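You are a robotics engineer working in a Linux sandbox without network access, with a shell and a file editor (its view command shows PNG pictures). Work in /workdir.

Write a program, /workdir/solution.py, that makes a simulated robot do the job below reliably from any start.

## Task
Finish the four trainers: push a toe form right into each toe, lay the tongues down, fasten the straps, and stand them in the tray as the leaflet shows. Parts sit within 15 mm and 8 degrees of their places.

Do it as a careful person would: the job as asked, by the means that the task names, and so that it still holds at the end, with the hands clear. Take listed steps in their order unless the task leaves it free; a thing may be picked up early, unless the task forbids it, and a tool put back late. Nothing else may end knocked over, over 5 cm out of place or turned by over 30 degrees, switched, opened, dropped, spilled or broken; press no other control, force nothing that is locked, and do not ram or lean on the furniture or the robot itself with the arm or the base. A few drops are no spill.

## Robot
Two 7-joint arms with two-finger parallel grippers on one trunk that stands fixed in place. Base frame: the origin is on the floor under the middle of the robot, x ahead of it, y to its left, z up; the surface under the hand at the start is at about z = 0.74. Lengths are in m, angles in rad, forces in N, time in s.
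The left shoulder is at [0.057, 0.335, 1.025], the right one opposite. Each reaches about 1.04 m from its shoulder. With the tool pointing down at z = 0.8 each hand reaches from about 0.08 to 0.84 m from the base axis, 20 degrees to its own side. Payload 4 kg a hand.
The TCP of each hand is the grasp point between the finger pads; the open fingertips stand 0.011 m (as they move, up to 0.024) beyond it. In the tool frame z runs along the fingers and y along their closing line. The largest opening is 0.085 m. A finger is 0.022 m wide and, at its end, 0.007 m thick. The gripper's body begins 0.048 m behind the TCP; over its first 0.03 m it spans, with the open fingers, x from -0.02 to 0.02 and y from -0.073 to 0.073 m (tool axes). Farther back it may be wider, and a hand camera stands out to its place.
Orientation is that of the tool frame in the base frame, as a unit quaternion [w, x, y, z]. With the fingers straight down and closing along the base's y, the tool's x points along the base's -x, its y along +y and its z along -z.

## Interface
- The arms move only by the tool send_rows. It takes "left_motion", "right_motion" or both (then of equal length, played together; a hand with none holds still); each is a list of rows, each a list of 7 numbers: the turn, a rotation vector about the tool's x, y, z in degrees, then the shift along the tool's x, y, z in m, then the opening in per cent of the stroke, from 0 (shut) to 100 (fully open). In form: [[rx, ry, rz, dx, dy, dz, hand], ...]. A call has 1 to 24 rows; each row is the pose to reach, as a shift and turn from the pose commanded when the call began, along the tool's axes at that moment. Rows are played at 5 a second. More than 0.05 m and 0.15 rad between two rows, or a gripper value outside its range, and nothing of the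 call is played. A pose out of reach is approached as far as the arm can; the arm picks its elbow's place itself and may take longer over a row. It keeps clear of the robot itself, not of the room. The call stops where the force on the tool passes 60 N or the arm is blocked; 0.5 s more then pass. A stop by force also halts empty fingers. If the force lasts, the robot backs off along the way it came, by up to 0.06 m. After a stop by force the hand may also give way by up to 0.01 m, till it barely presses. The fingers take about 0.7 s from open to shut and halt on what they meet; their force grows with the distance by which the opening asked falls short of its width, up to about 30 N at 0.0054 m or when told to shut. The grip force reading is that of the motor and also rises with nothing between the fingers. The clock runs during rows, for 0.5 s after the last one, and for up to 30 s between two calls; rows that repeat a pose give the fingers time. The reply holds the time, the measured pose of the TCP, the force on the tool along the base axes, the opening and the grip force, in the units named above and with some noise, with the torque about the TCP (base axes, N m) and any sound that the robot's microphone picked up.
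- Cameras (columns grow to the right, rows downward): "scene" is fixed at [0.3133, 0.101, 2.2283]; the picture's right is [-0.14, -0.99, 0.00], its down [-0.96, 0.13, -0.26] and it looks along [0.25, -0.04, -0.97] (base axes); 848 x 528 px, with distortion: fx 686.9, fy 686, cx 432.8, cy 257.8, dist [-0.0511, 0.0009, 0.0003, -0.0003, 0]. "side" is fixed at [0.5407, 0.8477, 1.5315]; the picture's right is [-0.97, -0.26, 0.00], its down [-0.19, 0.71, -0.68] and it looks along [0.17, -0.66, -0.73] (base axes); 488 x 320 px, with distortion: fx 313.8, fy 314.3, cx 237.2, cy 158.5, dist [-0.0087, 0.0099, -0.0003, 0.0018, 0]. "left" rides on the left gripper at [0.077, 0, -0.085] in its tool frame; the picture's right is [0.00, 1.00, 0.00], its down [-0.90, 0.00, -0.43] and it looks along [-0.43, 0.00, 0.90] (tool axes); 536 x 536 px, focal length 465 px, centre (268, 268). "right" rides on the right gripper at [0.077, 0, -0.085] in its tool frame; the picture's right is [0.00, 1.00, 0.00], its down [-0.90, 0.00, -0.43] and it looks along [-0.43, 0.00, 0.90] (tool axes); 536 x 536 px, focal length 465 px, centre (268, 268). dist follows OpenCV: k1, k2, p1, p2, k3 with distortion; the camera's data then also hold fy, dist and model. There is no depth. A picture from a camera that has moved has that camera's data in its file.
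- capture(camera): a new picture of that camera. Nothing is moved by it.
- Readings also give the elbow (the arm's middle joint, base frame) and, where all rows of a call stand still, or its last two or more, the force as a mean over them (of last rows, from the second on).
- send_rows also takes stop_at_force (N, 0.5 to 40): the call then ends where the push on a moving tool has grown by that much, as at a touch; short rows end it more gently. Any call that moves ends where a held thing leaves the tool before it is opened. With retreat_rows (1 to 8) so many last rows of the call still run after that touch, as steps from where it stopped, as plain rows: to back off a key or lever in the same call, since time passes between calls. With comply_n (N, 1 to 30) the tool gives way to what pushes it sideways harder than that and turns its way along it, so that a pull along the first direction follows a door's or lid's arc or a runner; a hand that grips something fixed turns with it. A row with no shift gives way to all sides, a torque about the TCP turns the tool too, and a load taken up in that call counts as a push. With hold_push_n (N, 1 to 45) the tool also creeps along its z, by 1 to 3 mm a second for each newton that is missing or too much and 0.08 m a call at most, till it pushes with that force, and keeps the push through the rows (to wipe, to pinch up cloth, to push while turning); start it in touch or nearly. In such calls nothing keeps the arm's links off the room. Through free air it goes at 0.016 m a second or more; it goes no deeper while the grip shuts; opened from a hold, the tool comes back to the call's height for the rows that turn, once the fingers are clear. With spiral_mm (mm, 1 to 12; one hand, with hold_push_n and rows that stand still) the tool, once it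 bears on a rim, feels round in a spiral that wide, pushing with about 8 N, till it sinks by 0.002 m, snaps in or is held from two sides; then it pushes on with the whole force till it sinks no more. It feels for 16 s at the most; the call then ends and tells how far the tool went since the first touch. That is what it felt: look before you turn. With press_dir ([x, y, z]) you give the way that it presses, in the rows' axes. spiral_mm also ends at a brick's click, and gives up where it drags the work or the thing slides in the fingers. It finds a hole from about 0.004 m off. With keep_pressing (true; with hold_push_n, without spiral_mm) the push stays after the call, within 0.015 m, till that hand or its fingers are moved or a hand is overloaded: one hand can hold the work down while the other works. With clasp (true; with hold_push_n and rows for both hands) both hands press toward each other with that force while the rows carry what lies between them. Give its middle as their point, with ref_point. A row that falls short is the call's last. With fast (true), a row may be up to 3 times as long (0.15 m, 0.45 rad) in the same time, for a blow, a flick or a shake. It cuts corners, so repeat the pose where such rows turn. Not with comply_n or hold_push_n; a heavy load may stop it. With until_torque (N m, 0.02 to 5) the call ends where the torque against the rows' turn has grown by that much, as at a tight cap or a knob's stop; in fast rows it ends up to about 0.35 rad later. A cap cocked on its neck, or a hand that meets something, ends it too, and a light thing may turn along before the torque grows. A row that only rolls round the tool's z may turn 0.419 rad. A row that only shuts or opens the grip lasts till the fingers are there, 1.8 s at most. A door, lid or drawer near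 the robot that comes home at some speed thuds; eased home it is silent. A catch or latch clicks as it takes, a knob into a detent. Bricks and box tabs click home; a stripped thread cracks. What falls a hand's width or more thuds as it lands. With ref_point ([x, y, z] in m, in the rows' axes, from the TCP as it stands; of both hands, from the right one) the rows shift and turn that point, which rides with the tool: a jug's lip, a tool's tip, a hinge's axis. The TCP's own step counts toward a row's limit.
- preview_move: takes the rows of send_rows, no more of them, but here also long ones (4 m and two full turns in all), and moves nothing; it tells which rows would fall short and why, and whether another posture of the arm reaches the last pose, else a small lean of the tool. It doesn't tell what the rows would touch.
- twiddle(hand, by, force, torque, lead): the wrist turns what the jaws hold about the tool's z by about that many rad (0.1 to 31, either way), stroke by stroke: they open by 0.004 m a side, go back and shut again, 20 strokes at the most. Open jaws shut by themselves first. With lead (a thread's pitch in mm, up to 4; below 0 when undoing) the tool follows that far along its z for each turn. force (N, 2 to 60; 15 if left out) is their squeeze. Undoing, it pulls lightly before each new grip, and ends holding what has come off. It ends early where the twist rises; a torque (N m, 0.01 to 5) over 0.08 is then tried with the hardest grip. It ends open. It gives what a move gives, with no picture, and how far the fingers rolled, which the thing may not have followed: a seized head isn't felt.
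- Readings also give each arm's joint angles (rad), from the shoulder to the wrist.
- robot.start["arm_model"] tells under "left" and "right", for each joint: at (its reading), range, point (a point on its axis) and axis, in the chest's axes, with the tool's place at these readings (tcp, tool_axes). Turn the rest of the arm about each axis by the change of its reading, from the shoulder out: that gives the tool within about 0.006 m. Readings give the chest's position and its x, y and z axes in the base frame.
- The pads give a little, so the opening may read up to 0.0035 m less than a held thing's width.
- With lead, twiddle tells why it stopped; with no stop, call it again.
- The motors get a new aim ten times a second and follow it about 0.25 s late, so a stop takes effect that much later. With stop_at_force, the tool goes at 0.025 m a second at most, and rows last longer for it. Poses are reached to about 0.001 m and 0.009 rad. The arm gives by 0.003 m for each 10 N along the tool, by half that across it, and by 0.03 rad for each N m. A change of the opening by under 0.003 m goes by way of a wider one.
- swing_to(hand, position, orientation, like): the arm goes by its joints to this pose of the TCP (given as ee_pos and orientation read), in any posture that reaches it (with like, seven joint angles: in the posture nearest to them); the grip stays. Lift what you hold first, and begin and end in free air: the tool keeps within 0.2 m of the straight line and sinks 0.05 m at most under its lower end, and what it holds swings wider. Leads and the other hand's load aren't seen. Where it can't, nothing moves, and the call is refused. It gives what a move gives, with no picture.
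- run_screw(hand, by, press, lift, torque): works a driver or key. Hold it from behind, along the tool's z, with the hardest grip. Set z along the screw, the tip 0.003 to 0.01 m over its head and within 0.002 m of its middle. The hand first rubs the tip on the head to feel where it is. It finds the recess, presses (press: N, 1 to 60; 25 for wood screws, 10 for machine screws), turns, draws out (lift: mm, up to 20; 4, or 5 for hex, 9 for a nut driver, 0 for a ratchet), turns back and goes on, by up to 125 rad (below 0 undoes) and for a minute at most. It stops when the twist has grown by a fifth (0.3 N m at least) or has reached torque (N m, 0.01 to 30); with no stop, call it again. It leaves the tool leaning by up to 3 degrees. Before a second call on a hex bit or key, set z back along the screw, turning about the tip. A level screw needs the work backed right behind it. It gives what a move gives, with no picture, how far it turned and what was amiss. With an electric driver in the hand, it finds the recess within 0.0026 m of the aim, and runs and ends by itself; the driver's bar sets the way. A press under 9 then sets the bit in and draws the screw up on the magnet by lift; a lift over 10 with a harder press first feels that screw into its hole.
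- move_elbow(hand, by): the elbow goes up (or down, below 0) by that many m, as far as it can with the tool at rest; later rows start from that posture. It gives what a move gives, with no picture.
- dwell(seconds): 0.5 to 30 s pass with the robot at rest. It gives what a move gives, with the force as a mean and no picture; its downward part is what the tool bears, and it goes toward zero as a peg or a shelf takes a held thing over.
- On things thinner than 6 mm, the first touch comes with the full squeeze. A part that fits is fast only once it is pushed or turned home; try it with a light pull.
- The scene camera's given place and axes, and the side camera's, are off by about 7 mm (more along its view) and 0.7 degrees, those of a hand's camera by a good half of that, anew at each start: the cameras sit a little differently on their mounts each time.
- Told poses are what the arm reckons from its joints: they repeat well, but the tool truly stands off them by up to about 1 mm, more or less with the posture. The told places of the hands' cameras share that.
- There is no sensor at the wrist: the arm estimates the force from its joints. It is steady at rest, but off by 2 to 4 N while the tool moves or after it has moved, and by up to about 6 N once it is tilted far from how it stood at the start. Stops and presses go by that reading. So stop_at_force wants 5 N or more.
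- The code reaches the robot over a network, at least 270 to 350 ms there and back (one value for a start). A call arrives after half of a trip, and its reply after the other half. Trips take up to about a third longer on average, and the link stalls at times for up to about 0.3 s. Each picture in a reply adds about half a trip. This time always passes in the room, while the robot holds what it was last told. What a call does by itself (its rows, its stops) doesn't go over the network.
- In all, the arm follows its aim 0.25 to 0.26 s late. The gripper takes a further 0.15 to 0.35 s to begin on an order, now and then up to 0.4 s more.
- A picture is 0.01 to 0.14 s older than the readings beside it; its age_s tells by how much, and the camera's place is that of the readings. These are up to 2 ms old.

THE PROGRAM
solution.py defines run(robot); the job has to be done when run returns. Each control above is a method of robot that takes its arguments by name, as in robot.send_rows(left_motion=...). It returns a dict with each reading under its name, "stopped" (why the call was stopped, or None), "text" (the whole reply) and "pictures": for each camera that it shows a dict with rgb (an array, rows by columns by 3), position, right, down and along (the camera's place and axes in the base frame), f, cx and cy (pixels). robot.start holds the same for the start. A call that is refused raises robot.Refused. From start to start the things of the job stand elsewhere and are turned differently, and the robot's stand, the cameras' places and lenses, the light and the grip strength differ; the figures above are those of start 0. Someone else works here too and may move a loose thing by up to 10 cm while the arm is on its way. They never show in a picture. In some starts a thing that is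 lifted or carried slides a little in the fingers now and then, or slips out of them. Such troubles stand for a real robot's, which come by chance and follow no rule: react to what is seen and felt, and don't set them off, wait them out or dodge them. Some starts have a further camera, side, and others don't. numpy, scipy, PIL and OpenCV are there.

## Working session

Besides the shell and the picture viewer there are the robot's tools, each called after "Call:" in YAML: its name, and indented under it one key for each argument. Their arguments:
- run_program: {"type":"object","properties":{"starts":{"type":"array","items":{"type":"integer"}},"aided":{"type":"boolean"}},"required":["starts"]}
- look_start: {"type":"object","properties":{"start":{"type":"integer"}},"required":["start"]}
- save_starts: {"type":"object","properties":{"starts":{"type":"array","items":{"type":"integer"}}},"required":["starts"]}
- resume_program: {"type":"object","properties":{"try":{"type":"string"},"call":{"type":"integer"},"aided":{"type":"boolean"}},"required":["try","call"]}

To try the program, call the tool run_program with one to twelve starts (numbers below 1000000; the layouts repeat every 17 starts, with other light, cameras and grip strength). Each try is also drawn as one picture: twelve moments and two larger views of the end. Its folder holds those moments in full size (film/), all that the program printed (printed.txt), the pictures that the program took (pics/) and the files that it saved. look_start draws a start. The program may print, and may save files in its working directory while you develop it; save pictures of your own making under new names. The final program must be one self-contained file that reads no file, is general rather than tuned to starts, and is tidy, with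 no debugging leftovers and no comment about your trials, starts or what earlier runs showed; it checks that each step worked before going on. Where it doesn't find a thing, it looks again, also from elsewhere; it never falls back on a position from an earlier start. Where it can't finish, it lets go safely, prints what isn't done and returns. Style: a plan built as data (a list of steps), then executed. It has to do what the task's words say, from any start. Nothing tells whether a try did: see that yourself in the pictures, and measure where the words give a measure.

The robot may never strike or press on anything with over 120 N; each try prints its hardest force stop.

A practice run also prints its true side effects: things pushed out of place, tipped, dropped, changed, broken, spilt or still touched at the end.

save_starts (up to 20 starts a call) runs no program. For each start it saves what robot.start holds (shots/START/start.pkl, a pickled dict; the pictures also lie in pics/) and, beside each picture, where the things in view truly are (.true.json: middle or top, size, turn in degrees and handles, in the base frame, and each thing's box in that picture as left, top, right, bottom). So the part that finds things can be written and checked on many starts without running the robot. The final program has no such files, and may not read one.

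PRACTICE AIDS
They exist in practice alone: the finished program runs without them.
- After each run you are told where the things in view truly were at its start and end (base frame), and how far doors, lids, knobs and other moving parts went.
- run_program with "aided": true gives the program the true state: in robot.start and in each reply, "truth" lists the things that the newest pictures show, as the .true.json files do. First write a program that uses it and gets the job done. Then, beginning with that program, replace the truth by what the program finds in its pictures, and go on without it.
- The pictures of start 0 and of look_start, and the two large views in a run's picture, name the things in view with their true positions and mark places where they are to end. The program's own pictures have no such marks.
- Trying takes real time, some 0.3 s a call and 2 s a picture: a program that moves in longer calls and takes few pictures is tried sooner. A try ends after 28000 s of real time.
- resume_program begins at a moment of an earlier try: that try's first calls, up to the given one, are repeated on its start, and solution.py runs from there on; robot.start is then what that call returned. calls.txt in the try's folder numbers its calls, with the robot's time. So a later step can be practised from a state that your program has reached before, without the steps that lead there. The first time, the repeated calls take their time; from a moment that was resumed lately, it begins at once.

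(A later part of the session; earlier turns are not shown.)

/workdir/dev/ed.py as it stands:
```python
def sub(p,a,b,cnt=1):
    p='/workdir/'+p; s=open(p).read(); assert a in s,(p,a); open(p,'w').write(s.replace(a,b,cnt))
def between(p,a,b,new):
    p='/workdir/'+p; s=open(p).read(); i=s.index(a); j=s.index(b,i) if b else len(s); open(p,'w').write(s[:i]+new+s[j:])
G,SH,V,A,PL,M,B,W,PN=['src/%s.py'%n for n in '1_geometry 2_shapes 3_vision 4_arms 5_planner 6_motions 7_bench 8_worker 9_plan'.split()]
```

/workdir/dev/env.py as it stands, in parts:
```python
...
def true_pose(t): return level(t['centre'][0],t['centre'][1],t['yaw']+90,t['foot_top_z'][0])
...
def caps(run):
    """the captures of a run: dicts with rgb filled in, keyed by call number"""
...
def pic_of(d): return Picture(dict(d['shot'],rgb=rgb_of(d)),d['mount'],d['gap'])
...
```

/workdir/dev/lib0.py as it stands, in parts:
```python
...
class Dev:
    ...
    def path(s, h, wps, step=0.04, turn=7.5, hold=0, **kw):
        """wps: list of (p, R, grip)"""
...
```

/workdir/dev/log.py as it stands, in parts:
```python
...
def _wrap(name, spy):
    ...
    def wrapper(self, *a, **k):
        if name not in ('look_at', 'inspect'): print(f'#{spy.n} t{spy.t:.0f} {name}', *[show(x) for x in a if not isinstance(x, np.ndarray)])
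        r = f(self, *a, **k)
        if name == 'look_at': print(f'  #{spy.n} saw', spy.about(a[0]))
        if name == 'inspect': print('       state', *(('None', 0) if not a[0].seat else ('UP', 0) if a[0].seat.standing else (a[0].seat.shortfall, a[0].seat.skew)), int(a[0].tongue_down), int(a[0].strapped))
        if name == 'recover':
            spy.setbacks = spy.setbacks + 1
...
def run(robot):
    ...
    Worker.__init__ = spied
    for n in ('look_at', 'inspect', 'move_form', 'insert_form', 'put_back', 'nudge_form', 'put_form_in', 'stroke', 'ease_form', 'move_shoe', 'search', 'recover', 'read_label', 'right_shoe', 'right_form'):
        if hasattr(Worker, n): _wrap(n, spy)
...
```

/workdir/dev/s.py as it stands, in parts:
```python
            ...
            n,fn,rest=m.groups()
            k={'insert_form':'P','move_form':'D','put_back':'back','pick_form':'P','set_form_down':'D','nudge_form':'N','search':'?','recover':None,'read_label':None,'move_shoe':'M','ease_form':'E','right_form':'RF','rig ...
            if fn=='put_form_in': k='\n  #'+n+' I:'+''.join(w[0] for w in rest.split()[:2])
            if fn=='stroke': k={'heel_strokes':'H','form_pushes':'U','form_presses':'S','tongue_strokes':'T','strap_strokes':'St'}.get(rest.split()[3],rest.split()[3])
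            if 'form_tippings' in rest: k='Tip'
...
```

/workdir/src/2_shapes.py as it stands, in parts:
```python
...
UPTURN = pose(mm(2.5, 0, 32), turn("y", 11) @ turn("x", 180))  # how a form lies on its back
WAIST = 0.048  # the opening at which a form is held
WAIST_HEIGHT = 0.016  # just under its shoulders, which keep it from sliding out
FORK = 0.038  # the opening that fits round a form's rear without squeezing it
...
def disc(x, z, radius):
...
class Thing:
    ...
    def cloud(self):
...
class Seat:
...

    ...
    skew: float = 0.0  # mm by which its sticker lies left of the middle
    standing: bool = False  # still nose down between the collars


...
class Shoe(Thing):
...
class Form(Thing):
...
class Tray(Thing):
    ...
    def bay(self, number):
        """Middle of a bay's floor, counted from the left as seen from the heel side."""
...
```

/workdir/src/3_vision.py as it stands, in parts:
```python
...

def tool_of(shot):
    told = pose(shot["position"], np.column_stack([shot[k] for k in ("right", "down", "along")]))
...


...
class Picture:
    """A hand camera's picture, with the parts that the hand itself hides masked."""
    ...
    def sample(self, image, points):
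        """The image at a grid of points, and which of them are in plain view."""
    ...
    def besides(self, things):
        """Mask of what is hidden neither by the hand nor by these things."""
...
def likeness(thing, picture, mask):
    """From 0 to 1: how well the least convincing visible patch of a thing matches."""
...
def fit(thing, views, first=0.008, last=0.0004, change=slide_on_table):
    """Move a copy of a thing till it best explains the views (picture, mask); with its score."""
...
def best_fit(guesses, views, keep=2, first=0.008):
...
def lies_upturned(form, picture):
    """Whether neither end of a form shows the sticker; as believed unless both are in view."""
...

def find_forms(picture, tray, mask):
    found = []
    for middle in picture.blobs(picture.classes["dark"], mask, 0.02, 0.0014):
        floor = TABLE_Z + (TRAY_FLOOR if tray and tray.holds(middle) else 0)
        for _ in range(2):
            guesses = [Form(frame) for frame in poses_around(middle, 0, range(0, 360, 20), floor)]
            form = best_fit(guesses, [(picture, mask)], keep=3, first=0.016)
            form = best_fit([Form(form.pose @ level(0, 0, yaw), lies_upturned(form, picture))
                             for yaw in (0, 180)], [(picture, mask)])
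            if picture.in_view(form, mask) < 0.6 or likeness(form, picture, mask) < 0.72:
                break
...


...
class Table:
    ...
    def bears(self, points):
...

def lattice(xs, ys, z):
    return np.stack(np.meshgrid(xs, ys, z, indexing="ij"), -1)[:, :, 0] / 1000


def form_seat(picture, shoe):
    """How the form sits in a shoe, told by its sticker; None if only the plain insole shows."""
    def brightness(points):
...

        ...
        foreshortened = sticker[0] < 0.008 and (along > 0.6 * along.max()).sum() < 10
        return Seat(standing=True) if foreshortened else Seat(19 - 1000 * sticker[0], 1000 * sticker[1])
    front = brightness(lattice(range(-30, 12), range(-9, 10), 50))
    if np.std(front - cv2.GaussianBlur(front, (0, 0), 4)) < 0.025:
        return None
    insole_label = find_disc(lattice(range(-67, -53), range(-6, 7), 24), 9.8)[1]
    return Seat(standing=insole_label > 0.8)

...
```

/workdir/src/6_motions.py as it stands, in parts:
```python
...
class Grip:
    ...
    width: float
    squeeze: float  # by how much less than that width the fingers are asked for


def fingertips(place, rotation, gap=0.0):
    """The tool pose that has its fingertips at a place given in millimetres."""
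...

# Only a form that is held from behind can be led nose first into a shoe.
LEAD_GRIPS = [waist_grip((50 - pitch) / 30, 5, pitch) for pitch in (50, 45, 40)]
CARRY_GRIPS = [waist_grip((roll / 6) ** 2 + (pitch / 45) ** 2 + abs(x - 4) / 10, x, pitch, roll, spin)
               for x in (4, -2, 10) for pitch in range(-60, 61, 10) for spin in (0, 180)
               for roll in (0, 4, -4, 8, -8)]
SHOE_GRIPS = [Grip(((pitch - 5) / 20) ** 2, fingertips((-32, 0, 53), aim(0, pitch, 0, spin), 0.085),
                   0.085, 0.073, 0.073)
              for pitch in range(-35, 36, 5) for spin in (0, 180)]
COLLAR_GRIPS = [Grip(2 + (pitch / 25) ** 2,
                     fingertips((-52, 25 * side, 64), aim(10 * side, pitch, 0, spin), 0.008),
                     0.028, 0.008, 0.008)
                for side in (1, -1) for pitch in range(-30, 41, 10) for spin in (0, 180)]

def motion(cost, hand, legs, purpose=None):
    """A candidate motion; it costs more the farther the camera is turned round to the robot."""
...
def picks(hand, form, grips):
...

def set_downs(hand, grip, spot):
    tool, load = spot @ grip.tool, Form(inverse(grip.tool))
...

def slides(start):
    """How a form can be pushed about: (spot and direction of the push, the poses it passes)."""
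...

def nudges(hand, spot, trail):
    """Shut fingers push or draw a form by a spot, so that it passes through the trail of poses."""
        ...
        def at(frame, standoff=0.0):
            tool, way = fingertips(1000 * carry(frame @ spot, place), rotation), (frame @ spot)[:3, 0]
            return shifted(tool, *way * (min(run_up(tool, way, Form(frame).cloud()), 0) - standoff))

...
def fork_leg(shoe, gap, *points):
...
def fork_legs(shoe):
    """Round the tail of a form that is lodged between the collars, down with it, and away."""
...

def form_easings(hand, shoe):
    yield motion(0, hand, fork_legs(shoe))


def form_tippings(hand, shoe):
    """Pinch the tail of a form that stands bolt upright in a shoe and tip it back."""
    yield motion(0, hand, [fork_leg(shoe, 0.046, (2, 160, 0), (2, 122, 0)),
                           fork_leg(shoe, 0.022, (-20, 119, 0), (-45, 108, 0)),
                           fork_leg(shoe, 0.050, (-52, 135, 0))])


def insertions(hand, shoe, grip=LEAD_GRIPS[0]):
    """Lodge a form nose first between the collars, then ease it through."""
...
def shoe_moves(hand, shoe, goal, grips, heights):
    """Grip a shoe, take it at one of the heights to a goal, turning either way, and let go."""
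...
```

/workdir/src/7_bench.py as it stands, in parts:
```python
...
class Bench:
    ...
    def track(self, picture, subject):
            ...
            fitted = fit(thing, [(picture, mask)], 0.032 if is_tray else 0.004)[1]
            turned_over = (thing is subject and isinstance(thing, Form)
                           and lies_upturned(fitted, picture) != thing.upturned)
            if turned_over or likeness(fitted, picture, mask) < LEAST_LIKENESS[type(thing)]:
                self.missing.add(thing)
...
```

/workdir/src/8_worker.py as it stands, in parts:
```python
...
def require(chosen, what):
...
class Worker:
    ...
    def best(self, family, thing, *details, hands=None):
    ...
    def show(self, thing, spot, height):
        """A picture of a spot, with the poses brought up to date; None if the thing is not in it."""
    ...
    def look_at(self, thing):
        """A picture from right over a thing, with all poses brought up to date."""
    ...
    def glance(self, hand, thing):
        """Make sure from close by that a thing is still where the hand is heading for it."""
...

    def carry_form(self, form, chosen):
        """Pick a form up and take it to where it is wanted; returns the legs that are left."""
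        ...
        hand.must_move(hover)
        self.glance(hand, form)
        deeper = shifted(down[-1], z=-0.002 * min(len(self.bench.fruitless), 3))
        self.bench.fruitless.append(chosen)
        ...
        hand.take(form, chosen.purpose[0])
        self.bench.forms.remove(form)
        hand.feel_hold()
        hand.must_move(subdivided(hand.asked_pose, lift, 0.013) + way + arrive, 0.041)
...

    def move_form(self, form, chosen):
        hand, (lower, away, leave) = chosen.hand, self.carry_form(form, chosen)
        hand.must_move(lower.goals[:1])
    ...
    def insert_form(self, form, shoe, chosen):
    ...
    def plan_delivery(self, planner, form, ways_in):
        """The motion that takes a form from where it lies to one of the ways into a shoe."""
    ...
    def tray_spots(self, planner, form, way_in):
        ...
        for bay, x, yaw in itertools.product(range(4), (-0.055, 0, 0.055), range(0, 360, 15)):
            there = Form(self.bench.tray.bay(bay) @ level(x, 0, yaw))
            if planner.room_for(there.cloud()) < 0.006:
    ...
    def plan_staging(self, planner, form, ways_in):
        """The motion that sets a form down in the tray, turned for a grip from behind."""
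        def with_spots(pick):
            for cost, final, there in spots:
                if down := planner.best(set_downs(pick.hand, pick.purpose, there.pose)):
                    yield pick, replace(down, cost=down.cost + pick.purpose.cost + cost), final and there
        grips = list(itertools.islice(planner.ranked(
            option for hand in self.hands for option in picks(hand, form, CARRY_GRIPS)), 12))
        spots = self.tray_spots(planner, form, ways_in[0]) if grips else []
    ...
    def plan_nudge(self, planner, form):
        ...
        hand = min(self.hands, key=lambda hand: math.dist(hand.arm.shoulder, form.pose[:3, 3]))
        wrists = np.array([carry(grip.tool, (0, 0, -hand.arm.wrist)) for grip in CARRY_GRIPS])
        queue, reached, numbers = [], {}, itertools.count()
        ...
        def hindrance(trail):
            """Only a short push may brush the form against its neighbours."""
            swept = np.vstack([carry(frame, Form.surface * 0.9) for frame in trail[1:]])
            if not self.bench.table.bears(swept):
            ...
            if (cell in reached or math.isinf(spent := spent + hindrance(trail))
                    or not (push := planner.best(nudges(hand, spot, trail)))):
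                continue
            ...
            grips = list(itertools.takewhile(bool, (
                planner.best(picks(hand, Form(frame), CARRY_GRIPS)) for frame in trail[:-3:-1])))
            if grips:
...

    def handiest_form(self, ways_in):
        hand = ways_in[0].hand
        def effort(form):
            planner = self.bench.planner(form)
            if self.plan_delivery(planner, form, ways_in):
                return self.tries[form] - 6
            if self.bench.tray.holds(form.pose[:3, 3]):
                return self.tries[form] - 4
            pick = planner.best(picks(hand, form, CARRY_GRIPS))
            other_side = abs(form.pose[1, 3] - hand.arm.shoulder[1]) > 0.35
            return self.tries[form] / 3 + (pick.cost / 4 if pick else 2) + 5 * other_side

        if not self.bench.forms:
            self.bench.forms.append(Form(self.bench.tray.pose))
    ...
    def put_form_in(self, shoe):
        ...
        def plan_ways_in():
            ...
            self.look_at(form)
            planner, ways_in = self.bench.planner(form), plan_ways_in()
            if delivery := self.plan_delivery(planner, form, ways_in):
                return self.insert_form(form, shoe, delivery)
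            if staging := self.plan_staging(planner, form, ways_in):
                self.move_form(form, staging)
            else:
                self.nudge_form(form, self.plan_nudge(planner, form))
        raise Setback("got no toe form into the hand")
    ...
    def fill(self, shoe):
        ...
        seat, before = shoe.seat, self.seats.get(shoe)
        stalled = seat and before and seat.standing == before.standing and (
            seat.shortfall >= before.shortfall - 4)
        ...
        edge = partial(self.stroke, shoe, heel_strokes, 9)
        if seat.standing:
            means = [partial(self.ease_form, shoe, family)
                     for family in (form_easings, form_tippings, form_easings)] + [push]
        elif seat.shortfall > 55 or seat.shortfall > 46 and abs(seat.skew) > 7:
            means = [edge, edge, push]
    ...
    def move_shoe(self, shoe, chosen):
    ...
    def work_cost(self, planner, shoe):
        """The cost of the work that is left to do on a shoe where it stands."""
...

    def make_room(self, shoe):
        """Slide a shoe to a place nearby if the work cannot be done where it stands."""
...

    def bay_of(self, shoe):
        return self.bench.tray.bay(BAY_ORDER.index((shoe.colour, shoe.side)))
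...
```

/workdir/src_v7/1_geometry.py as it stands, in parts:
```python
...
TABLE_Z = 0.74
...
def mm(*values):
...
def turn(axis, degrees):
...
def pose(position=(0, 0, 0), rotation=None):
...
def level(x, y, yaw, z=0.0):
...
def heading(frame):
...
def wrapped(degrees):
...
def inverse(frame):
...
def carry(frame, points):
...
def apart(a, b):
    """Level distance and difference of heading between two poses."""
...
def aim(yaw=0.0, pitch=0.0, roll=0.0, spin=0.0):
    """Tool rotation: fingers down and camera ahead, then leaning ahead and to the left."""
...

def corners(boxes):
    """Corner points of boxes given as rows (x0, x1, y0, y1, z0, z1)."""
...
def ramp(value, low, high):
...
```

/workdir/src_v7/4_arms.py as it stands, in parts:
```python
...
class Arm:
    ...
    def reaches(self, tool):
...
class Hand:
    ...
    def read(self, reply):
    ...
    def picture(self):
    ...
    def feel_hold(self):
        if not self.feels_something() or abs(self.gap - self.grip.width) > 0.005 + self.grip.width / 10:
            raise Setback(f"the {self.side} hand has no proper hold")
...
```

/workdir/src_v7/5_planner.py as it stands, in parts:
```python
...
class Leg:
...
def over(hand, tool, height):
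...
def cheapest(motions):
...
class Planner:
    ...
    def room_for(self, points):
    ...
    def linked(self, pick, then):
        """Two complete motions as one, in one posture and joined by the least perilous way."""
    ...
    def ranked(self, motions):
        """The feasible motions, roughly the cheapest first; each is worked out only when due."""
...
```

View /workdir/v/show.png

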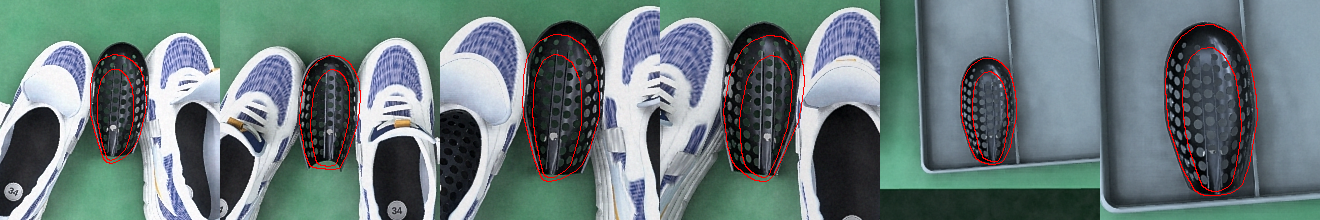

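```bash
cd /workdir && python3 - <<'E'
import sys; sys.path.insert(0,'dev')
from ed import *
sub(V,'''def find_forms(picture, tray, mask):
    found = []
''','''def find_forms(picture, tray, mask):
    def holes_ahead(frame):
        nose = carry(frame, lattice(range(30, 47), range(-14, 15), 10))
        return roughness(np.log(picture.sample(picture.bright, nose)[0] + 0.05), 2.5)

    found = []
''')
sub(V,'''            form = best_fit([Form(form.pose @ level(0, 0, yaw), lies_upturned(form, picture))
                             for yaw in (0, 180)], [(picture, mask)])
''','''            frames, upturned = [form.pose, form.pose @ level(0, 0, 180)], lies_upturned(form, picture)
            guesses = [Form(min(frames, key=holes_ahead), True)] if upturned else map(Form, frames)
            form = best_fit(guesses, [(picture, mask)])
''')
sub(V,'''def lattice(xs, ys, z):
    return np.stack(np.meshgrid(xs, ys, z, indexing="ij"), -1)[:, :, 0] / 1000


''','')
sub(G,'''def corners(''','''def lattice(xs, ys, z):
    """A level grid of points in metres from its marks in millimetres."""
    return np.stack(np.meshgrid(xs, ys, z, indexing="ij"), -1)[:, :, 0] / 1000


def corners(''')
sub(V,'''def tool_of(''','''def roughness(image, scale):
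    return np.std(image - cv2.GaussianBlur(image, (0, 0), scale))


def tool_of(''')
sub(V,'''    front = brightness(lattice(range(-30, 12), range(-9, 10), 50))
    if np.std(front - cv2.GaussianBlur(front, (0, 0), 4)) < 0.025:''','''    if roughness(brightness(lattice(range(-30, 12), range(-9, 10), 50)), 4) < 0.025:''')
sub(B,'''            turned_over = (thing is subject and isinstance(thing, Form)
                           and lies_upturned(fitted, picture) != thing.upturned)
            if turned_over or''','''            in_doubt = (thing is subject and isinstance(thing, Form)
                        and (thing.upturned or lies_upturned(fitted, picture)))
            if in_doubt or''')
# motions
sub(M,'''    squeeze: float  # by how much less than that width the fingers are asked for
''','''    squeeze: float  # by how much less than that width the fingers are asked for
    leeway: float = 0.011
''')
sub(A,"abs(self.gap - self.grip.width) > 0.005 + self.grip.width / 10","abs(self.gap - self.grip.width) > self.grip.leeway")
sub(M,"0.028, 0.008, 0.008)","0.028, 0.008, 0.008, 0.006)")
sub(M,'''# Only a form that is held from behind can be led nose first into a shoe.
''','''def rim_grip(cost, pitch, spin=0):
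    """An upturned form is held by its rim, where that is widest."""
    lean = math.sin(math.radians(pitch))
    tool = fingertips((5 + 2 * lean, 0, 16 + 18 * lean ** 2), aim(0, pitch, 0, spin), RIM)
    return Grip(cost, tool, 0.076, RIM, 0.004)


# Only a form that is held from behind can be led nose first into a shoe, or be turned over.
''')
sub(M,'''CARRY_GRIPS = [''','''FLIP_GRIPS = [rim_grip((60 - pitch) / 3, pitch) for pitch in (60, 55)]
RIM_GRIPS = [rim_grip((pitch / 45) ** 2, pitch, spin) for pitch in range(-60, 61, 10) for spin in (0, 180)]
WAIST_GRIPS = [''')
sub(M,'''def motion(cost''','''def carry_grips(form):
    return RIM_GRIPS if form.upturned else WAIST_GRIPS


def motion(cost''')
sub(SH,'''WAIST_HEIGHT''','''RIM = 0.058
WAIST_HEIGHT''')
between(M,'def set_downs(','def slides(','''def set_downs(hand, grip, form):
    """Let a form go in the pose that it is given with."""
    tool, load = form.pose @ grip.tool, replace(form, pose=inverse(grip.tool))
    if hand.arm.reaches(tool):
        yield motion(0, hand, [Leg([over(hand, tool, 0.025)], grip.width, load=load),
                               Leg([over(hand, tool, 0.012), tool], grip.width),
                               Leg([tool, over(hand, tool, 0.05)], grip.opening)], grip)


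''')
sub(M,'def nudges(hand, spot, trail):','def nudges(hand, form, spot, trail):')
sub(M,'Form(frame).cloud()), 0)','carry(frame, form.surface)), 0)')
between(M,'def form_easings(','def form_tippings(','''def form_easings(hand, shoe):
    """The same from high up, for a form that is perched on the collars."""
    _, down, away = fork_legs(shoe)
    above = fork_leg(shoe, FORK, (-56, 152, 4)).goals
    yield motion(0, hand, [fork_leg(shoe, 0.07, (-60, 165, 4)), replace(down, goals=above + down.goals),
                           away])


''')
sub(M,'''def insertions(''','''def extractions(hand, shoe, x):
    """Pinch the tail of a form that lies on its side in a shoe, and draw it out."""
    def at(back, up):
        return shoe.pose @ fingertips((x - back, 0, 91 + up), aim(pitch=20), 0.03)

    form = shoe.pose @ pose(mm(x + 20, 0, 65), turn("y", 47)) @ ON_SIDE
    grip = Grip(0, inverse(form) @ at(0, 0), 0.075, 0.03, 0.021, 0.03)
    yield motion(0, hand, [Leg([at(10, 50)], grip.opening, shoe), Leg([at(0, 0)], grip.opening, shoe),
                           Leg([at(18, 30), at(25, 90)], grip.width, shoe)], grip)


def insertions(''')
sub(SH,'''WAIST = 0.048''','''ON_SIDE = pose(mm(0, 20, 0), turn("x", 90))
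ON_NOSE = pose(mm(57, 0, 3), turn("y", 59)) @ pose(mm(-57, 0, 0))  # from where it settles on its base
WAIST = 0.048''')
sub(SH,'''    standing: bool = False  # still nose down between the collars''','''    lie: str = "flat"  # or "perched" on the collars, "standing" between them, or "rolled" over''')
# worker
s=open('/workdir/'+W).read()
s=s.replace('picks(hand, form, CARRY_GRIPS)','picks(hand, form, carry_grips(form))').replace('for grip in CARRY_GRIPS','for grip in carry_grips(form)').replace('picks(hand, Form(frame), CARRY_GRIPS)','picks(hand, replace(form, pose=frame), carry_grips(form))')
s=s.replace('Form.surface','form.surface').replace('nudges(hand, spot, trail)','nudges(hand, form, spot, trail)').replace('set_downs(pick.hand, pick.purpose, there.pose)','set_downs(pick.hand, pick.purpose, there)')
s=s.replace('there = Form(self.bench.tray.bay(bay) @ level(x, 0, yaw))','there = replace(form, pose=self.bench.tray.bay(bay) @ level(x, 0, yaw))')
open('/workdir/'+W,'w').write(s)
sub(W,'''    def handiest_form(''','''    def free_spots(self, planner, near):
        """Places in the tray with room for a form to settle, the nearest first."""
        tray = self.bench.tray
        away = 180 * round(heading(tray.pose) / 180)
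        spots = [tray.bay(bay) @ level(0, 0, away) @ level(x, 0, yaw) for bay in range(4)
                 for x in (0.04, 0) for yaw in (0, 15, -15, 30, -30)]
        return sorted((spot for spot in spots if planner.room_for(Form(spot).cloud()) > 0.006),
                      key=lambda spot: apart(spot, near)[0] + 2 * apart(spot, tray.pose)[0])

    def plan_flips(self, planner, form):
        """Ways to set an upturned form down on its nose, so that it settles the right way up."""
        flips = planner.ranked(
            replace(option, cost=option.cost + number / 10)
            for number, spot in enumerate(self.free_spots(planner, form.pose))
            for hand in self.hands for grip in FLIP_GRIPS
            for option in set_downs(hand, grip, replace(form, pose=spot @ ON_NOSE @ inverse(UPTURN))))
        return require(list(itertools.islice(flips, 12)), "turn a toe form over")

    def extract_form(self, shoe, x):
        """Take a form that has rolled over out of a shoe and lay it in the tray."""
        pinch, planner = require(self.best(extractions, shoe, x), f"reach into the {shoe}"), self.bench.planner()
        hand, grip = pinch.hand, pinch.purpose
        lying = pose(mm(0, 0, 36), turn("y", 22)) @ ON_SIDE
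        downs = planner.ranked(option for spot in self.free_spots(planner, shoe.pose)[:8]
                               for option in set_downs(hand, grip, Form(spot @ lying)))
        chosen = require(next(filter(None, (planner.linked(pinch, down) for down in downs)), None),
                         f"take a toe form out of the {shoe}")
        self.move_form(Form(None), chosen, shoe)

    def handiest_form(''')
sub(W,'''            planner, ways_in = self.bench.planner(form), plan_ways_in()
            if delivery := self.plan_delivery(planner, form, ways_in):
                return self.insert_form(form, shoe, delivery)
            if staging := self.plan_staging(planner, form, ways_in):
                self.move_form(form, staging)
            else:
''','''            planner = self.bench.planner(form)
            ways = self.plan_flips(planner, form) if form.upturned else plan_ways_in()
            lies_free = planner.room_for(form.cloud()) > 0.001
            delivery = lies_free and self.plan_delivery(planner, form, ways)
            if delivery and not form.upturned:
                return self.insert_form(form, shoe, delivery)
            if move := delivery or self.plan_staging(planner, form, ways):
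                self.move_form(form, move)
            elif not self.clear_space(form):
''')
sub(W,'''    def carry_form(self, form, chosen):''','''    def carry_form(self, form, chosen, out_of=None):''')
sub(W,'''        self.glance(hand, form)
        deeper''','''        self.glance(hand, out_of or form)
        deeper''')
sub(W,'''        self.bench.forms.remove(form)
        hand.feel_hold()''','''        if not out_of:
            self.bench.forms.remove(form)
        hand.feel_hold()''')
sub(W,'''    def move_form(self, form, chosen):
        hand, (lower, away, leave) = chosen.hand, self.carry_form(form, chosen)''','''    def move_form(self, form, chosen, out_of=None):
        hand, (lower, away, leave) = chosen.hand, self.carry_form(form, chosen, out_of)''')
between(W,'    def make_room(','    def bay_of(','''    def shift_shoe(self, planner, shoe, cost_at, farthest=60):
        """Slide a shoe to the least costly place nearby. False if there is none."""
        def best_move(there, grips, heights):
            return planner.best(option for hand in self.hands
                                for option in shoe_moves(hand, shoe, there.pose, grips, heights))

        yaw = heading(shoe.pose)
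        changes = sorted((math.hypot(x, y, straighten * yaw) / 40, x, y, straighten)
                         for x in range(-200, farthest + 1, 20) for y in range(-90, 91, 15)
                         for straighten in (0, 0.5, 1))
        moves = []
        for cost, x, y, straighten in changes:
            there = replace(shoe, pose=level(*(shoe.pose[:2, 3] + mm(x, y)), yaw * (1 - straighten),
                                             TABLE_Z))
            if not self.bench.table.bears(there.cloud()) or planner.room_for(there.cloud()) < 0.006:
                continue
            cost += cost_at(there)
            if math.isfinite(cost):
                move = best_move(there, SHOE_GRIPS, (0.008, 0.04)) or best_move(there, COLLAR_GRIPS, (0,))
                moves += [replace(move, cost=cost + move.cost)] if move else []
            if len(moves) == 15:
                break
        if moves:
            self.move_shoe(shoe, cheapest(moves))
            self.look_at(shoe)
        return bool(moves)

    def make_room(self, shoe):
        """Shift a shoe if the work cannot be done where it stands."""
        planner = self.bench.planner(shoe)
        if math.isinf(self.work_cost(planner, shoe)):
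            require(self.shift_shoe(planner, shoe, partial(self.work_cost, planner)),
                    f"make room round the {shoe}")

    def clear_space(self, form):
        """Shift a shoe that a form has fallen close beside. False if there is none to shift."""
        def hindrance(shoe):
            along, across = np.abs(carry(inverse(shoe.pose), form.pose[:3, 3])[:2])
            return math.inf if along < 0.14 and across < 0.112 else 0

        for shoe in sorted(self.bench.shoes, key=lambda shoe: apart(shoe.pose, form.pose)[0]):
            if hindrance(shoe):
                self.look_at(shoe)
                if self.shift_shoe(self.bench.planner(shoe, form), shoe, hindrance, 200):
                    return True
        return False

''')
sub(W,"seat.standing == before.standing","seat.lie == before.lie")
sub(W,'''        if seat.standing:
            means = [partial(self.ease_form, shoe, family)
                     for family in (form_easings, form_tippings, form_easings)] + [push]
''','''        ease, tip = (partial(self.ease_form, shoe, family) for family in (form_easings, form_tippings))
        extracts = [partial(self.extract_form, shoe, x) for x in (-47, -40, -55)]
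        if seat.lie != "flat":
            means = {"perched": [ease, ease, extracts[0]], "standing": [tip, ease, tip, push],
                     "rolled": [*extracts, tip, push]}[seat.lie]
''')
sub(M,"    if seat.standing:",'    if seat.lie != "flat":')
sub('dev/log.py',"('UP', 0) if a[0].seat.standing","(a[0].seat.lie, 0) if a[0].seat.lie != 'flat'")
sub('dev/log.py',"'right_form')","'extract_form')")
sub('dev/s.py',"'right_form':'RF'","'extract_form':'X'")
sub('dev/s.py',"'form_presses':'S',","'form_presses':'S','form_steerings':'Y',")
E
cat dev/t_inspect.py; cat dev/planall.sh; cat dev/plan*.py | head -80
```

```text
import sys; sys.path.insert(0,'/workdir/dev')
from env import *
seen=set(); rows=[]
for run in sys.argv[1:]:
    for n,d in caps(run).items():
        if not d['tag'].startswith('look_at<inspect') or d['load']: continue
        cam=tool_of(d['shot'])@d['mount']
        things=[globals()[k](**v) for k,v in d['things']]
        loose=[t for t in things if isinstance(t,(Shoe,Form))]
        aimed=cam[:3,3]+cam[:3,2]*0.34
        th=min((t for t in loose if isinstance(t,Shoe)),key=lambda t:math.dist(t.pose[:2,3],aimed[:2]))
        name=str(th); T=[t for t in d['truth'] if t['name']==name]
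        if not T or T[0]['tilt']>10: continue
        TP=true_pose(T[0]); ts=[round(k['now']) for part in('tongue','strap') for k in d['truth'] if k['name']==name[:-7]+part]
        if not ts or ts[0]<30: continue
        f=[(*(carry(inverse(TP),f['centre'])*1000).round().astype(int).tolist(),f['tilt']) for f in d['truth'] if f['name']=='toe form' and math.dist(f['centre'],T[0]['centre'])<0.075]
        key=(run,name,tuple((round(x[0]/5),round(x[3]/8)) for x in f))
        if key in seen: continue
        seen.add(key); P=pic_of(d)
        th.pose=TP; th=fit(th,[(P,P.besides([t for t in loose if t is not th]))],0.004)[1]
        DBG=-1,-1; s=form_seat(P,th)
        kind='empty' if not f else 'steep' if f[0][3]>60 else 'up' if f[0][3]>30 else 'pitched' if f[0][2]>46 else 'flat' if f[0][0]<46 else 'seated'
        front = P.sample(P.bright, carry(th.pose, lattice(range(-30, 12), range(-9, 10), 50)))[0]
        rows.append((kind,*DBG,np.std(front - cv2.GaussianBlur(front, (0, 0), 4)),run[9:],n,f,s))
for kind in ('empty','steep','up','pitched','flat','seated'):
    R=[r for r in rows if r[0]==kind]; A=np.array([r[1:4] for r in R])
    if not R: continue
    print(kind,len(R),*[np.percentile(A[:,i],(0,10,50,90,100)).round(3) for i in range(3)])
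    bad=[r for r in R for s in [r[-1]] if (kind=='empty')!=(s is None) or s and s.standing!=(kind in('up','steep')) or s and not s.standing and s.shortfall>99]
    for r in bad[:4]: print('   BAD of',len(bad),np.round(r[1:4],3),*r[4:])
print([(r[6][0][0],int(r[7].shortfall)) for r in rows if r[0] in('seated','flat') and r[7] and r[7].shortfall<15])
#!/bin/bash
cd /workdir; export OMP_NUM_THREADS=1 OPENBLAS_NUM_THREADS=1
echo ${@:-$(seq 0 16)} | tr ' ' '\n' | xargs -P2 -I{} sh -c 'python3 dev/plantest.py {} 2>&1 | tail -1' | sort -n
import sys; sys.path.insert(0,'/workdir/dev')
from env import *
c=lambda m: ' - ' if m is None else f'{m.hand.side[0]}{m.cost:.1f}'
def fake(W,o):
    B=W.bench; W.look_at=lambda t:None
    rows=lambda m:len(subdivided(m.legs[2].goals[-1],m.legs[3].goals+m.legs[4].goals,0.04))
    h=lambda m:round(1000*(max(g[2,3] for g in m.legs[3].goals)-m.legs[1].goals[0][2,3]))
    def ins(f,s,m): o.append('I'+c(m)+f'[{rows(m)}r h{h(m)}]'); B.forms.remove(f)
    def down(f,m): o.append('D'+c(m)+f'[g{m.purpose[0].cost:.1f} {rows(m)}r h{h(m)}]'); B.forms.remove(f); B.forms.append(Form(m.purpose[1]))
    def nudge(f,m):
        require(m,'nudge'); o.append('N'+c(m)+f'({wrapped(heading(m.purpose)-heading(f.pose)):.0f},{(m.purpose-f.pose)[0,3]*1000:+.0f},{(m.purpose-f.pose)[1,3]*1000:+.0f})'); f.pose=m.purpose
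    def mv(sh,m): o.append('M'+c(m)+f'[{m.purpose[0].width*1000:.0f},{apart(sh.pose,m.purpose[1])[0]*1000:.0f},h{(m.legs[3].goals[0][2,3]-m.legs[1].goals[0][2,3])*1000:.0f}]'); sh.pose=m.purpose[1]
    W.insert_form,W.move_form,W.nudge_form,W.move_shoe=ins,down,nudge,mv
if __name__=='__main__':
  for a in sys.argv[1:]:
    if '@' in a:
        W,B,d=worker_at('028_start'+a.split('@')[0],int(a.split('@')[1])); shoes=B.shoes
    else:
        s=int(a); R,shoes,forms,tray,table=layout(s); W=Worker(R); B=W.bench; B.table,B.shoes,B.forms,B.tray=table,shoes,forms,tray
        B.leaflet=Leaflet(pickle.load(open('/workdir/dev/leaflets.pkl','rb'))[s]); B.leaflet.pose[0,3]=max(B.leaflet.pose[0,3],0.915)
    o=[]; t0=time.process_time(); fake(W,o)
    plan=make_plan(W)
    for st in plan[4-len(B.forms):4]:
      try: W.fill(st.shoe); o.append('|')
      except Setback as e: o.append('FAIL '+str(e)+str([desc(f) for f in B.forms]))
    print(a,' '.join(o),f'{time.process_time()-t0:.0f}s',flush=True)
import sys; sys.path.insert(0,'/workdir/dev')
from plantest import *
ims=[]
def draw(B,m,title):
    im=np.full((330,680,3),255,np.uint8); px=lambda p:(int((0.8-p[1])*500),int((1.1-p[0])*500))
    for t in B.things():
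        for p in t.cloud()[::2]: cv2.circle(im,px(p),1,(int(220-1100*(p[2]-0.74)),)*3,-1)
    cv2.line(im,px((B.table.front,0.8)),px((B.table.front,-0.5)),(0,0,0))
    for g in m.legs[3].goals:
        F=g@m.legs[3].load.pose; h=min(1,(F[2,3]-0.74)/0.2); c=(int(255*(1-h)),0,int(255*h))
        cv2.line(im,px(carry(F,(-0.057,0,0))),px(carry(F,(0.057,0,0))),c,1); cv2.circle(im,px(carry(F,(0.057,0,0))),2,c,-1)
        cv2.circle(im,px(carry(g,(0,0,-0.31))),3,(0,160,0),1)
    cv2.putText(im,title,(5,15),0,0.5,(0,0,0),1); ims.append(im)
for a in sys.argv[1:]:
    s=int(a); R,shoes,forms,tray,table=layout(s); W=Worker(R); B=W.bench; B.table,B.shoes,B.forms,B.tray=table,shoes,forms,tray
    B.leaflet=Leaflet(pickle.load(open('/workdir/dev/leaflets.pkl','rb'))[s]); B.leaflet.pose[0,3]=max(B.leaflet.pose[0,3],0.915)
    o=[]; fake(W,o); mv=W.move_form
    def spy(f,m):
        h=max(g[2,3] for g in m.legs[3].goals)-m.legs[1].goals[0][2,3]
        if h>0.11: draw(B,m,f'{s} h{h:.3f}')
        mv(f,m)
    W.move_form=spy
    for st in make_plan(W)[:4]: W.fill(st.shoe)
ims=ims[:8]; ims+=[np.zeros_like(ims[0])]*(-len(ims)%2)
cv2.imwrite('/workdir/v/show.png',np.vstack([np.hstack(ims[i:i+2]) for i in range(0,len(ims),2)]))
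```

```bash
cd /workdir && cat > dev/t_lie.py <<'E'
import sys; sys.path.insert(0,'/workdir/dev')
from env import *
seen=set(); rows=[]; ims=[]
for run in sys.argv[1:]:
    for n,d in caps(run).items():
        if not d['tag'].startswith(('look_at<inspect','drop')) or d['load']: continue
        cam=tool_of(d['shot'])@d['mount']
        if cam[2,2]>-0.93: continue
        things=[globals()[k](**v) for k,v in d['things']]
        loose=[t for t in things if isinstance(t,Shoe)]
        aimed=cam[:3,3]+cam[:3,2]*0.3
        th=min(loose,key=lambda t:math.dist(t.pose[:2,3],aimed[:2]))
        if math.dist(th.pose[:2,3],aimed[:2])>0.06: continue
        name=str(th); T=[t for t in d['truth'] if t['name']==name]
        if not T or T[0]['tilt']>10: continue
        TP=true_pose(T[0])
        f=[(*(carry(inverse(TP),f['centre'])*1000).round().astype(int).tolist(),f['tilt'],round(wrapped(f['yaw']-T[0]['yaw']))) for f in d['truth'] if f['name']=='toe form' and math.dist(f['centre'][:2],T[0]['centre'][:2])<0.06]
        if len(f)!=1 or (f[0][3]<25 and f[0][0]>-15): continue
        key=(run,name,tuple((round(x[0]/5),round(x[3]/8)) for x in f))
        if key in seen: continue
        seen.add(key); P=pic_of(d)
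        th.pose=TP; mask=P.besides([t for t in loose if t is not th]); th=fit(th,[(P,mask)],0.004)[1]
        s=form_seat(P,th)
        br=lambda pts:P.sample(P.bright,carry(th.pose,pts))[0]
        def find_disc(places, radius):
            places = places.reshape(-1, 3)
            inside, outside = (ramp(br(places[:, None] + disc(0, 0, size)), 0.35, 0.6) for size in (0.8 * radius, 1.3 * radius))
            c = inside.mean(1) - outside[:, 2:-1].mean(1)
            return (1000*places[c.argmax()][:2]).round(), round(float(c.max()),2)
        cov=[round(float(P.sample(P.classes['dark'],carry(th.pose,lattice(range(-50,-15),sd*np.arange(27,32),86)))[0].mean()),2) for sd in (1,-1)]
        rows.append((f[0][3],run[2:3]+run[9:],n,f[0],s and (s.lie,round(min(s.shortfall,999))),'st',*find_disc(lattice(range(-52, 25), range(-16, 17), 61.5), 8),'lab',find_disc(lattice(range(-67, -53), range(-6, 7), 24), 9.8)[1],'cov',cov,'lik %.2f'%likeness(th,P,mask),'err %.0f'%(1000*apart(th.pose,TP)[0])))
for r in sorted(rows,key=lambda r:r[0]): print(*r[1:])
E
python3 dev/t_lie.py $(ls runs | grep -E "^0(28|31|32)_")
```

```text
Traceback (most recent call last):
  File "/workdir/dev/t_lie.py", line 23, in <module>
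    s=form_seat(P,th)
  File "solution", line 743, in form_seat
TypeError: Seat.__init__() got an unexpected keyword argument 'standing'
```

```bash
cd /workdir && sed -i 's/Seat(standing=True)/Seat(lie="standing")/; s/Seat(standing=insole_label > 0.8)/Seat(lie="standing" if insole_label > 0.8 else "flat")/' src/3_vision.py && python3 dev/t_lie.py $(ls runs | grep -E "^0(28|31|32)_")
```

```text
1132 351 (-15, 7, 50, 18, 2) ('flat', 64) st [-45.  11.] 0.92 lab 0.35 cov [0.0, 0.0] lik 0.84 err 1
1133 231 (-19, -7, 51, 18, -4) ('flat', 67) st [-48. -10.] 0.83 lab 0.41 cov [0.0, 0.0] lik 0.84 err 2
1134 191 (-17, -7, 51, 18, -3) ('flat', 67) st [-48. -10.] 0.74 lab 0.5 cov [0.0, 0.0] lik 0.85 err 1
1128 476 (-23, 7, 51, 19, 2) ('flat', 71) st [-52.  10.] 0.72 lab 0.36 cov [0.0, 0.0] lik 0.88 err 1
1128 492 (-22, 6, 51, 19, -2) ('flat', 70) st [-51.  14.] 0.75 lab 0.23 cov [0.0, 0.0] lik 0.86 err 1
8124 328 (-17, 3, 51, 20, 1) ('flat', 67) st [-48.   8.] 0.9 lab 0.31 cov [0.0, 0.0] lik 0.85 err 1
1102 95 (-17, -1, 70, 35, 2) ('flat', 46) st [-27.  -1.] 0.75 lab 1.0 cov [0.0, 0.17] lik 0.83 err 0
1125 102 (-1, -1, 76, 47, 0) ('standing', 999) st [-1. -1.] 0.59 lab 1.0 cov [0.0, 0.0] lik 0.81 err 1
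1125 297 (-1, -1, 76, 47, 0) ('standing', 999) st [-5.  0.] 0.67 lab 1.0 cov [0.0, 0.0] lik 0.66 err 0
1102 357 (-1, 1, 77, 48, -1) ('standing', 999) st [-6.  2.] 0.67 lab 1.0 cov [0.0, 0.0] lik 0.74 err 2
1132 339 (-2, 1, 77, 48, 0) ('standing', 999) st [-5.  2.] 0.74 lab 1.0 cov [0.0, 0.0] lik 0.69 err 1
1125 213 (-4, 1, 78, 50, 0) ('standing', 999) st [-1.  1.] 0.57 lab 1.0 cov [0.0, 0.0] lik 0.78 err 0
1102 140 (-5, 1, 79, 53, -1) ('standing', 999) st [-2.  0.] 0.66 lab 1.0 cov [0.06, 0.0] lik 0.71 err 1
1128 464 (-6, 1, 79, 53, 0) ('standing', 999) st [-6.  3.] 0.65 lab 1.0 cov [0.02, 0.0] lik 0.78 err 1
2122 194 (-32, 0, 125, 58, 0) ('standing', 999) st [-30.  -3.] 0.6 lab 1.0 cov [0.34, 0.16] lik 0.74 err 1
1128 286 (-10, -1, 81, 59, -2) ('standing', 999) st [-7.  8.] 0.43 lab 1.0 cov [0.01, 0.01] lik 0.80 err 1
1128 274 (-8, -1, 81, 60, -1) ('standing', 999) st [-14.  12.] 0.48 lab 1.0 cov [0.0, 0.01] lik 0.79 err 0
1102 345 (-8, 1, 82, 61, 2) ('standing', 999) st [-1. 12.] 0.48 lab 1.0 cov [0.02, 0.0] lik 0.78 err 1
1128 97 (-7, 1, 82, 62, 2) ('standing', 999) st [-1. -9.] 0.48 lab 1.0 cov [0.25, 0.06] lik 0.90 err 2
1102 261 (-9, -1, 82, 63, 0) ('standing', 999) st [-2. 11.] 0.5 lab 1.0 cov [0.05, 0.0] lik 0.77 err 1
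1128 85 (-8, 0, 82, 63, 1) ('standing', 999) st [-6. 12.] 0.44 lab 1.0 cov [0.27, 0.05] lik 0.90 err 1
2133 262 (-27, 11, 74, 63, 67) ('flat', 999) st [-46.  11.] 0.35 lab 0.26 cov [0.0, 0.44] lik 0.91 err 1
2132 215 (-32, 9, 76, 66, 70) ('flat', 999) st [23. 16.] 0.28 lab 0.21 cov [0.0, 0.35] lik 0.91 err 1
2133 311 (-28, 10, 74, 67, 72) ('flat', 999) st [ 4. 10.] 0.38 lab 0.47 cov [0.0, 0.35] lik 0.90 err 1
8124 51 (-10, 0, 83, 70, 1) ('standing', 999) st [ -2. -13.] 0.44 lab 1.0 cov [0.21, 0.01] lik 0.88 err 1
8124 63 (-7, 0, 83, 71, 0) ('standing', 999) st [  0. -16.] 0.42 lab 1.0 cov [0.08, 0.0] lik 0.89 err 1
1102 69 (-6, 1, 84, 72, 4) ('standing', 999) st [  3. -14.] 0.36 lab 1.0 cov [0.05, 0.11] lik 0.85 err 1
1102 81 (-2, 1, 84, 74, 4) ('standing', 999) st [-18. -16.] 0.35 lab 1.0 cov [0.0, 0.04] lik 0.84 err 0
8124 93 (-2, -2, 98, 76, -3) ('standing', 999) st [ 24. -14.] 0.33 lab 1.0 cov [0.02, 0.04] lik 0.90 err 2
8125 261 (-25, -3, 63, 86, -77) ('flat', 999) st [-52.   9.] 0.41 lab 0.46 cov [0.0, 0.0] lik 0.45 err 1
8124 105 (2, -1, 79, 93, -2) ('standing', 999) st [-24.  -5.] 0.39 lab 1.0 cov [0.1, 0.1] lik 0.91 err 2
2135 164 (-30, 4, 67, 101, 104) ('flat', 19) st [ 0. -4.] 0.57 lab 0.12 cov [0.0, 0.0] lik 0.88 err 2
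2122 216 (-25, 7, 65, 102, 114) ('flat', 999) st [24. 15.] 0.28 lab 0.14 cov [0.0, 0.0] lik 0.90 err 1
2122 238 (-21, 7, 64, 102, 116) ('flat', 999) st [ 2. 10.] 0.45 lab 0.28 cov [0.0, 0.0] lik 0.93 err 0
2125 180 (-26, -6, 65, 102, -110) ('flat', 11) st [8. 0.] 0.63 lab 0.35 cov [0.0, 0.0] lik 0.90 err 1
2132 275 (-23, 5, 65, 105, 114) ('flat', 15) st [4. 1.] 0.67 lab 0.16 cov [0.0, 0.0] lik 0.90 err 2
8102 252 (-23, -9, 38, 152, -178) ('flat', 999) st [22. -2.] 0.33 lab 0.51 cov [0.0, 0.0] lik 0.91 err 2
8102 261 (-22, -9, 38, 152, -178) ('flat', 999) st [23.  5.] 0.43 lab 0.56 cov [0.0, 0.0] lik 0.89 err 1
```

```bash
cd /workdir && cat > dev/t_lie2.py <<'E'
import sys; sys.path.insert(0,'/workdir/dev')
from env import *
from multiprocessing import Pool
def one(run):
    seen=set(); rows=[]
    for n,d in caps(run).items():
        if not d['tag'].startswith(('look_at<inspect','drop')) or d['load']: continue
        cam=tool_of(d['shot'])@d['mount']
        if cam[2,2]>-0.93: continue
        loose=[Shoe(**v) for k,v in d['things'] if k=='Shoe']
        aimed=cam[:3,3]+cam[:3,2]*0.3
        th=min(loose,key=lambda t:math.dist(t.pose[:2,3],aimed[:2]))
        if math.dist(th.pose[:2,3],aimed[:2])>0.06 or th.tongue_down: continue
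        name=str(th); T=[t for t in d['truth'] if t['name']==name]
        if not T or T[0]['tilt']>10: continue
        TP=true_pose(T[0])
        f=[(*(carry(inverse(TP),f['centre'])*1000).round().astype(int).tolist(),f['tilt'],round(wrapped(f['yaw']-T[0]['yaw']))) for f in d['truth'] if f['name']=='toe form' and math.dist(f['centre'][:2],T[0]['centre'][:2])<0.06]
        key=(run,name,tuple((round(x[0]/5),round(x[3]/8)) for x in f))
        if key in seen or len(f)>1: continue
        seen.add(key); P=pic_of(d)
        th.pose=TP; mask=P.besides([t for t in loose if t is not th]); th=fit(th,[(P,mask)],0.004)[1]
        Q=Picture.__new__(Picture); Q.camera,Q.focus,Q.centre=P.camera,P.focus,P.centre-(150,100); Q.bright=P.bright[100:420,150:390].copy(); Q.free=P.free[100:420,150:390].copy()
        rows.append((run,n,f[0] if f else None,th.pose,vars(Q)))
    return rows
if __name__=='__main__':
    with Pool(2) as p: R=sum(p.map(one,sys.argv[2:]),[])
    pickle.dump(R,open(f'/workdir/dev/seats_{sys.argv[1]}.pkl','wb')); print(len(R))
E
python3 dev/t_lie2.py a $(ls runs | grep -E "^0(26|28|31|32)_")
cat > dev/t_lie3.py <<'E'
import sys; sys.path.insert(0,'/workdir/dev')
from env import *
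R=[r for f in sorted(glob.glob('/workdir/dev/seats_*.pkl')) for r in pickle.load(open(f,'rb'))]
def mk(r):
    P=Picture.__new__(Picture); vars(P).update(r[4]); return P,Shoe(r[3],'blue',1)
def kind(f): return 'empty' if not f else 'upturned' if f[3]>135 else 'rolled' if abs(f[4])>40 else 'perched' if f[2]>95 else 'standing' if f[3]>30 else 'flat'
if __name__=='__main__':
    ims=[]
    for r in R:
        if kind(r[2]) in('rolled','perched','upturned'):
            P,s=mk(r); im=P.sample(P.bright,carry(s.pose,lattice(np.arange(40,-110,-0.6),np.arange(45,-45,-0.6),61.5)))[0]
            im=np.uint8(np.clip(im/1.5,0,1)**0.7*255); cv2.putText(im,f'{r[0][1:3]}_{r[0][9:]}#{r[1]}',(0,12),0,0.45,0,1); cv2.putText(im,str(r[2]).replace(' ',''),(0,245),0,0.4,0,1); ims.append(im)
    ims=ims[:20]; ims+=[np.zeros_like(ims[0])]*(-len(ims)%10)
    cv2.imwrite('/workdir/v/show.png',np.vstack([np.hstack(ims[i:i+10]) for i in range(0,len(ims),10)]))
E
python3 dev/t_lie3.py
```

```text
376
```

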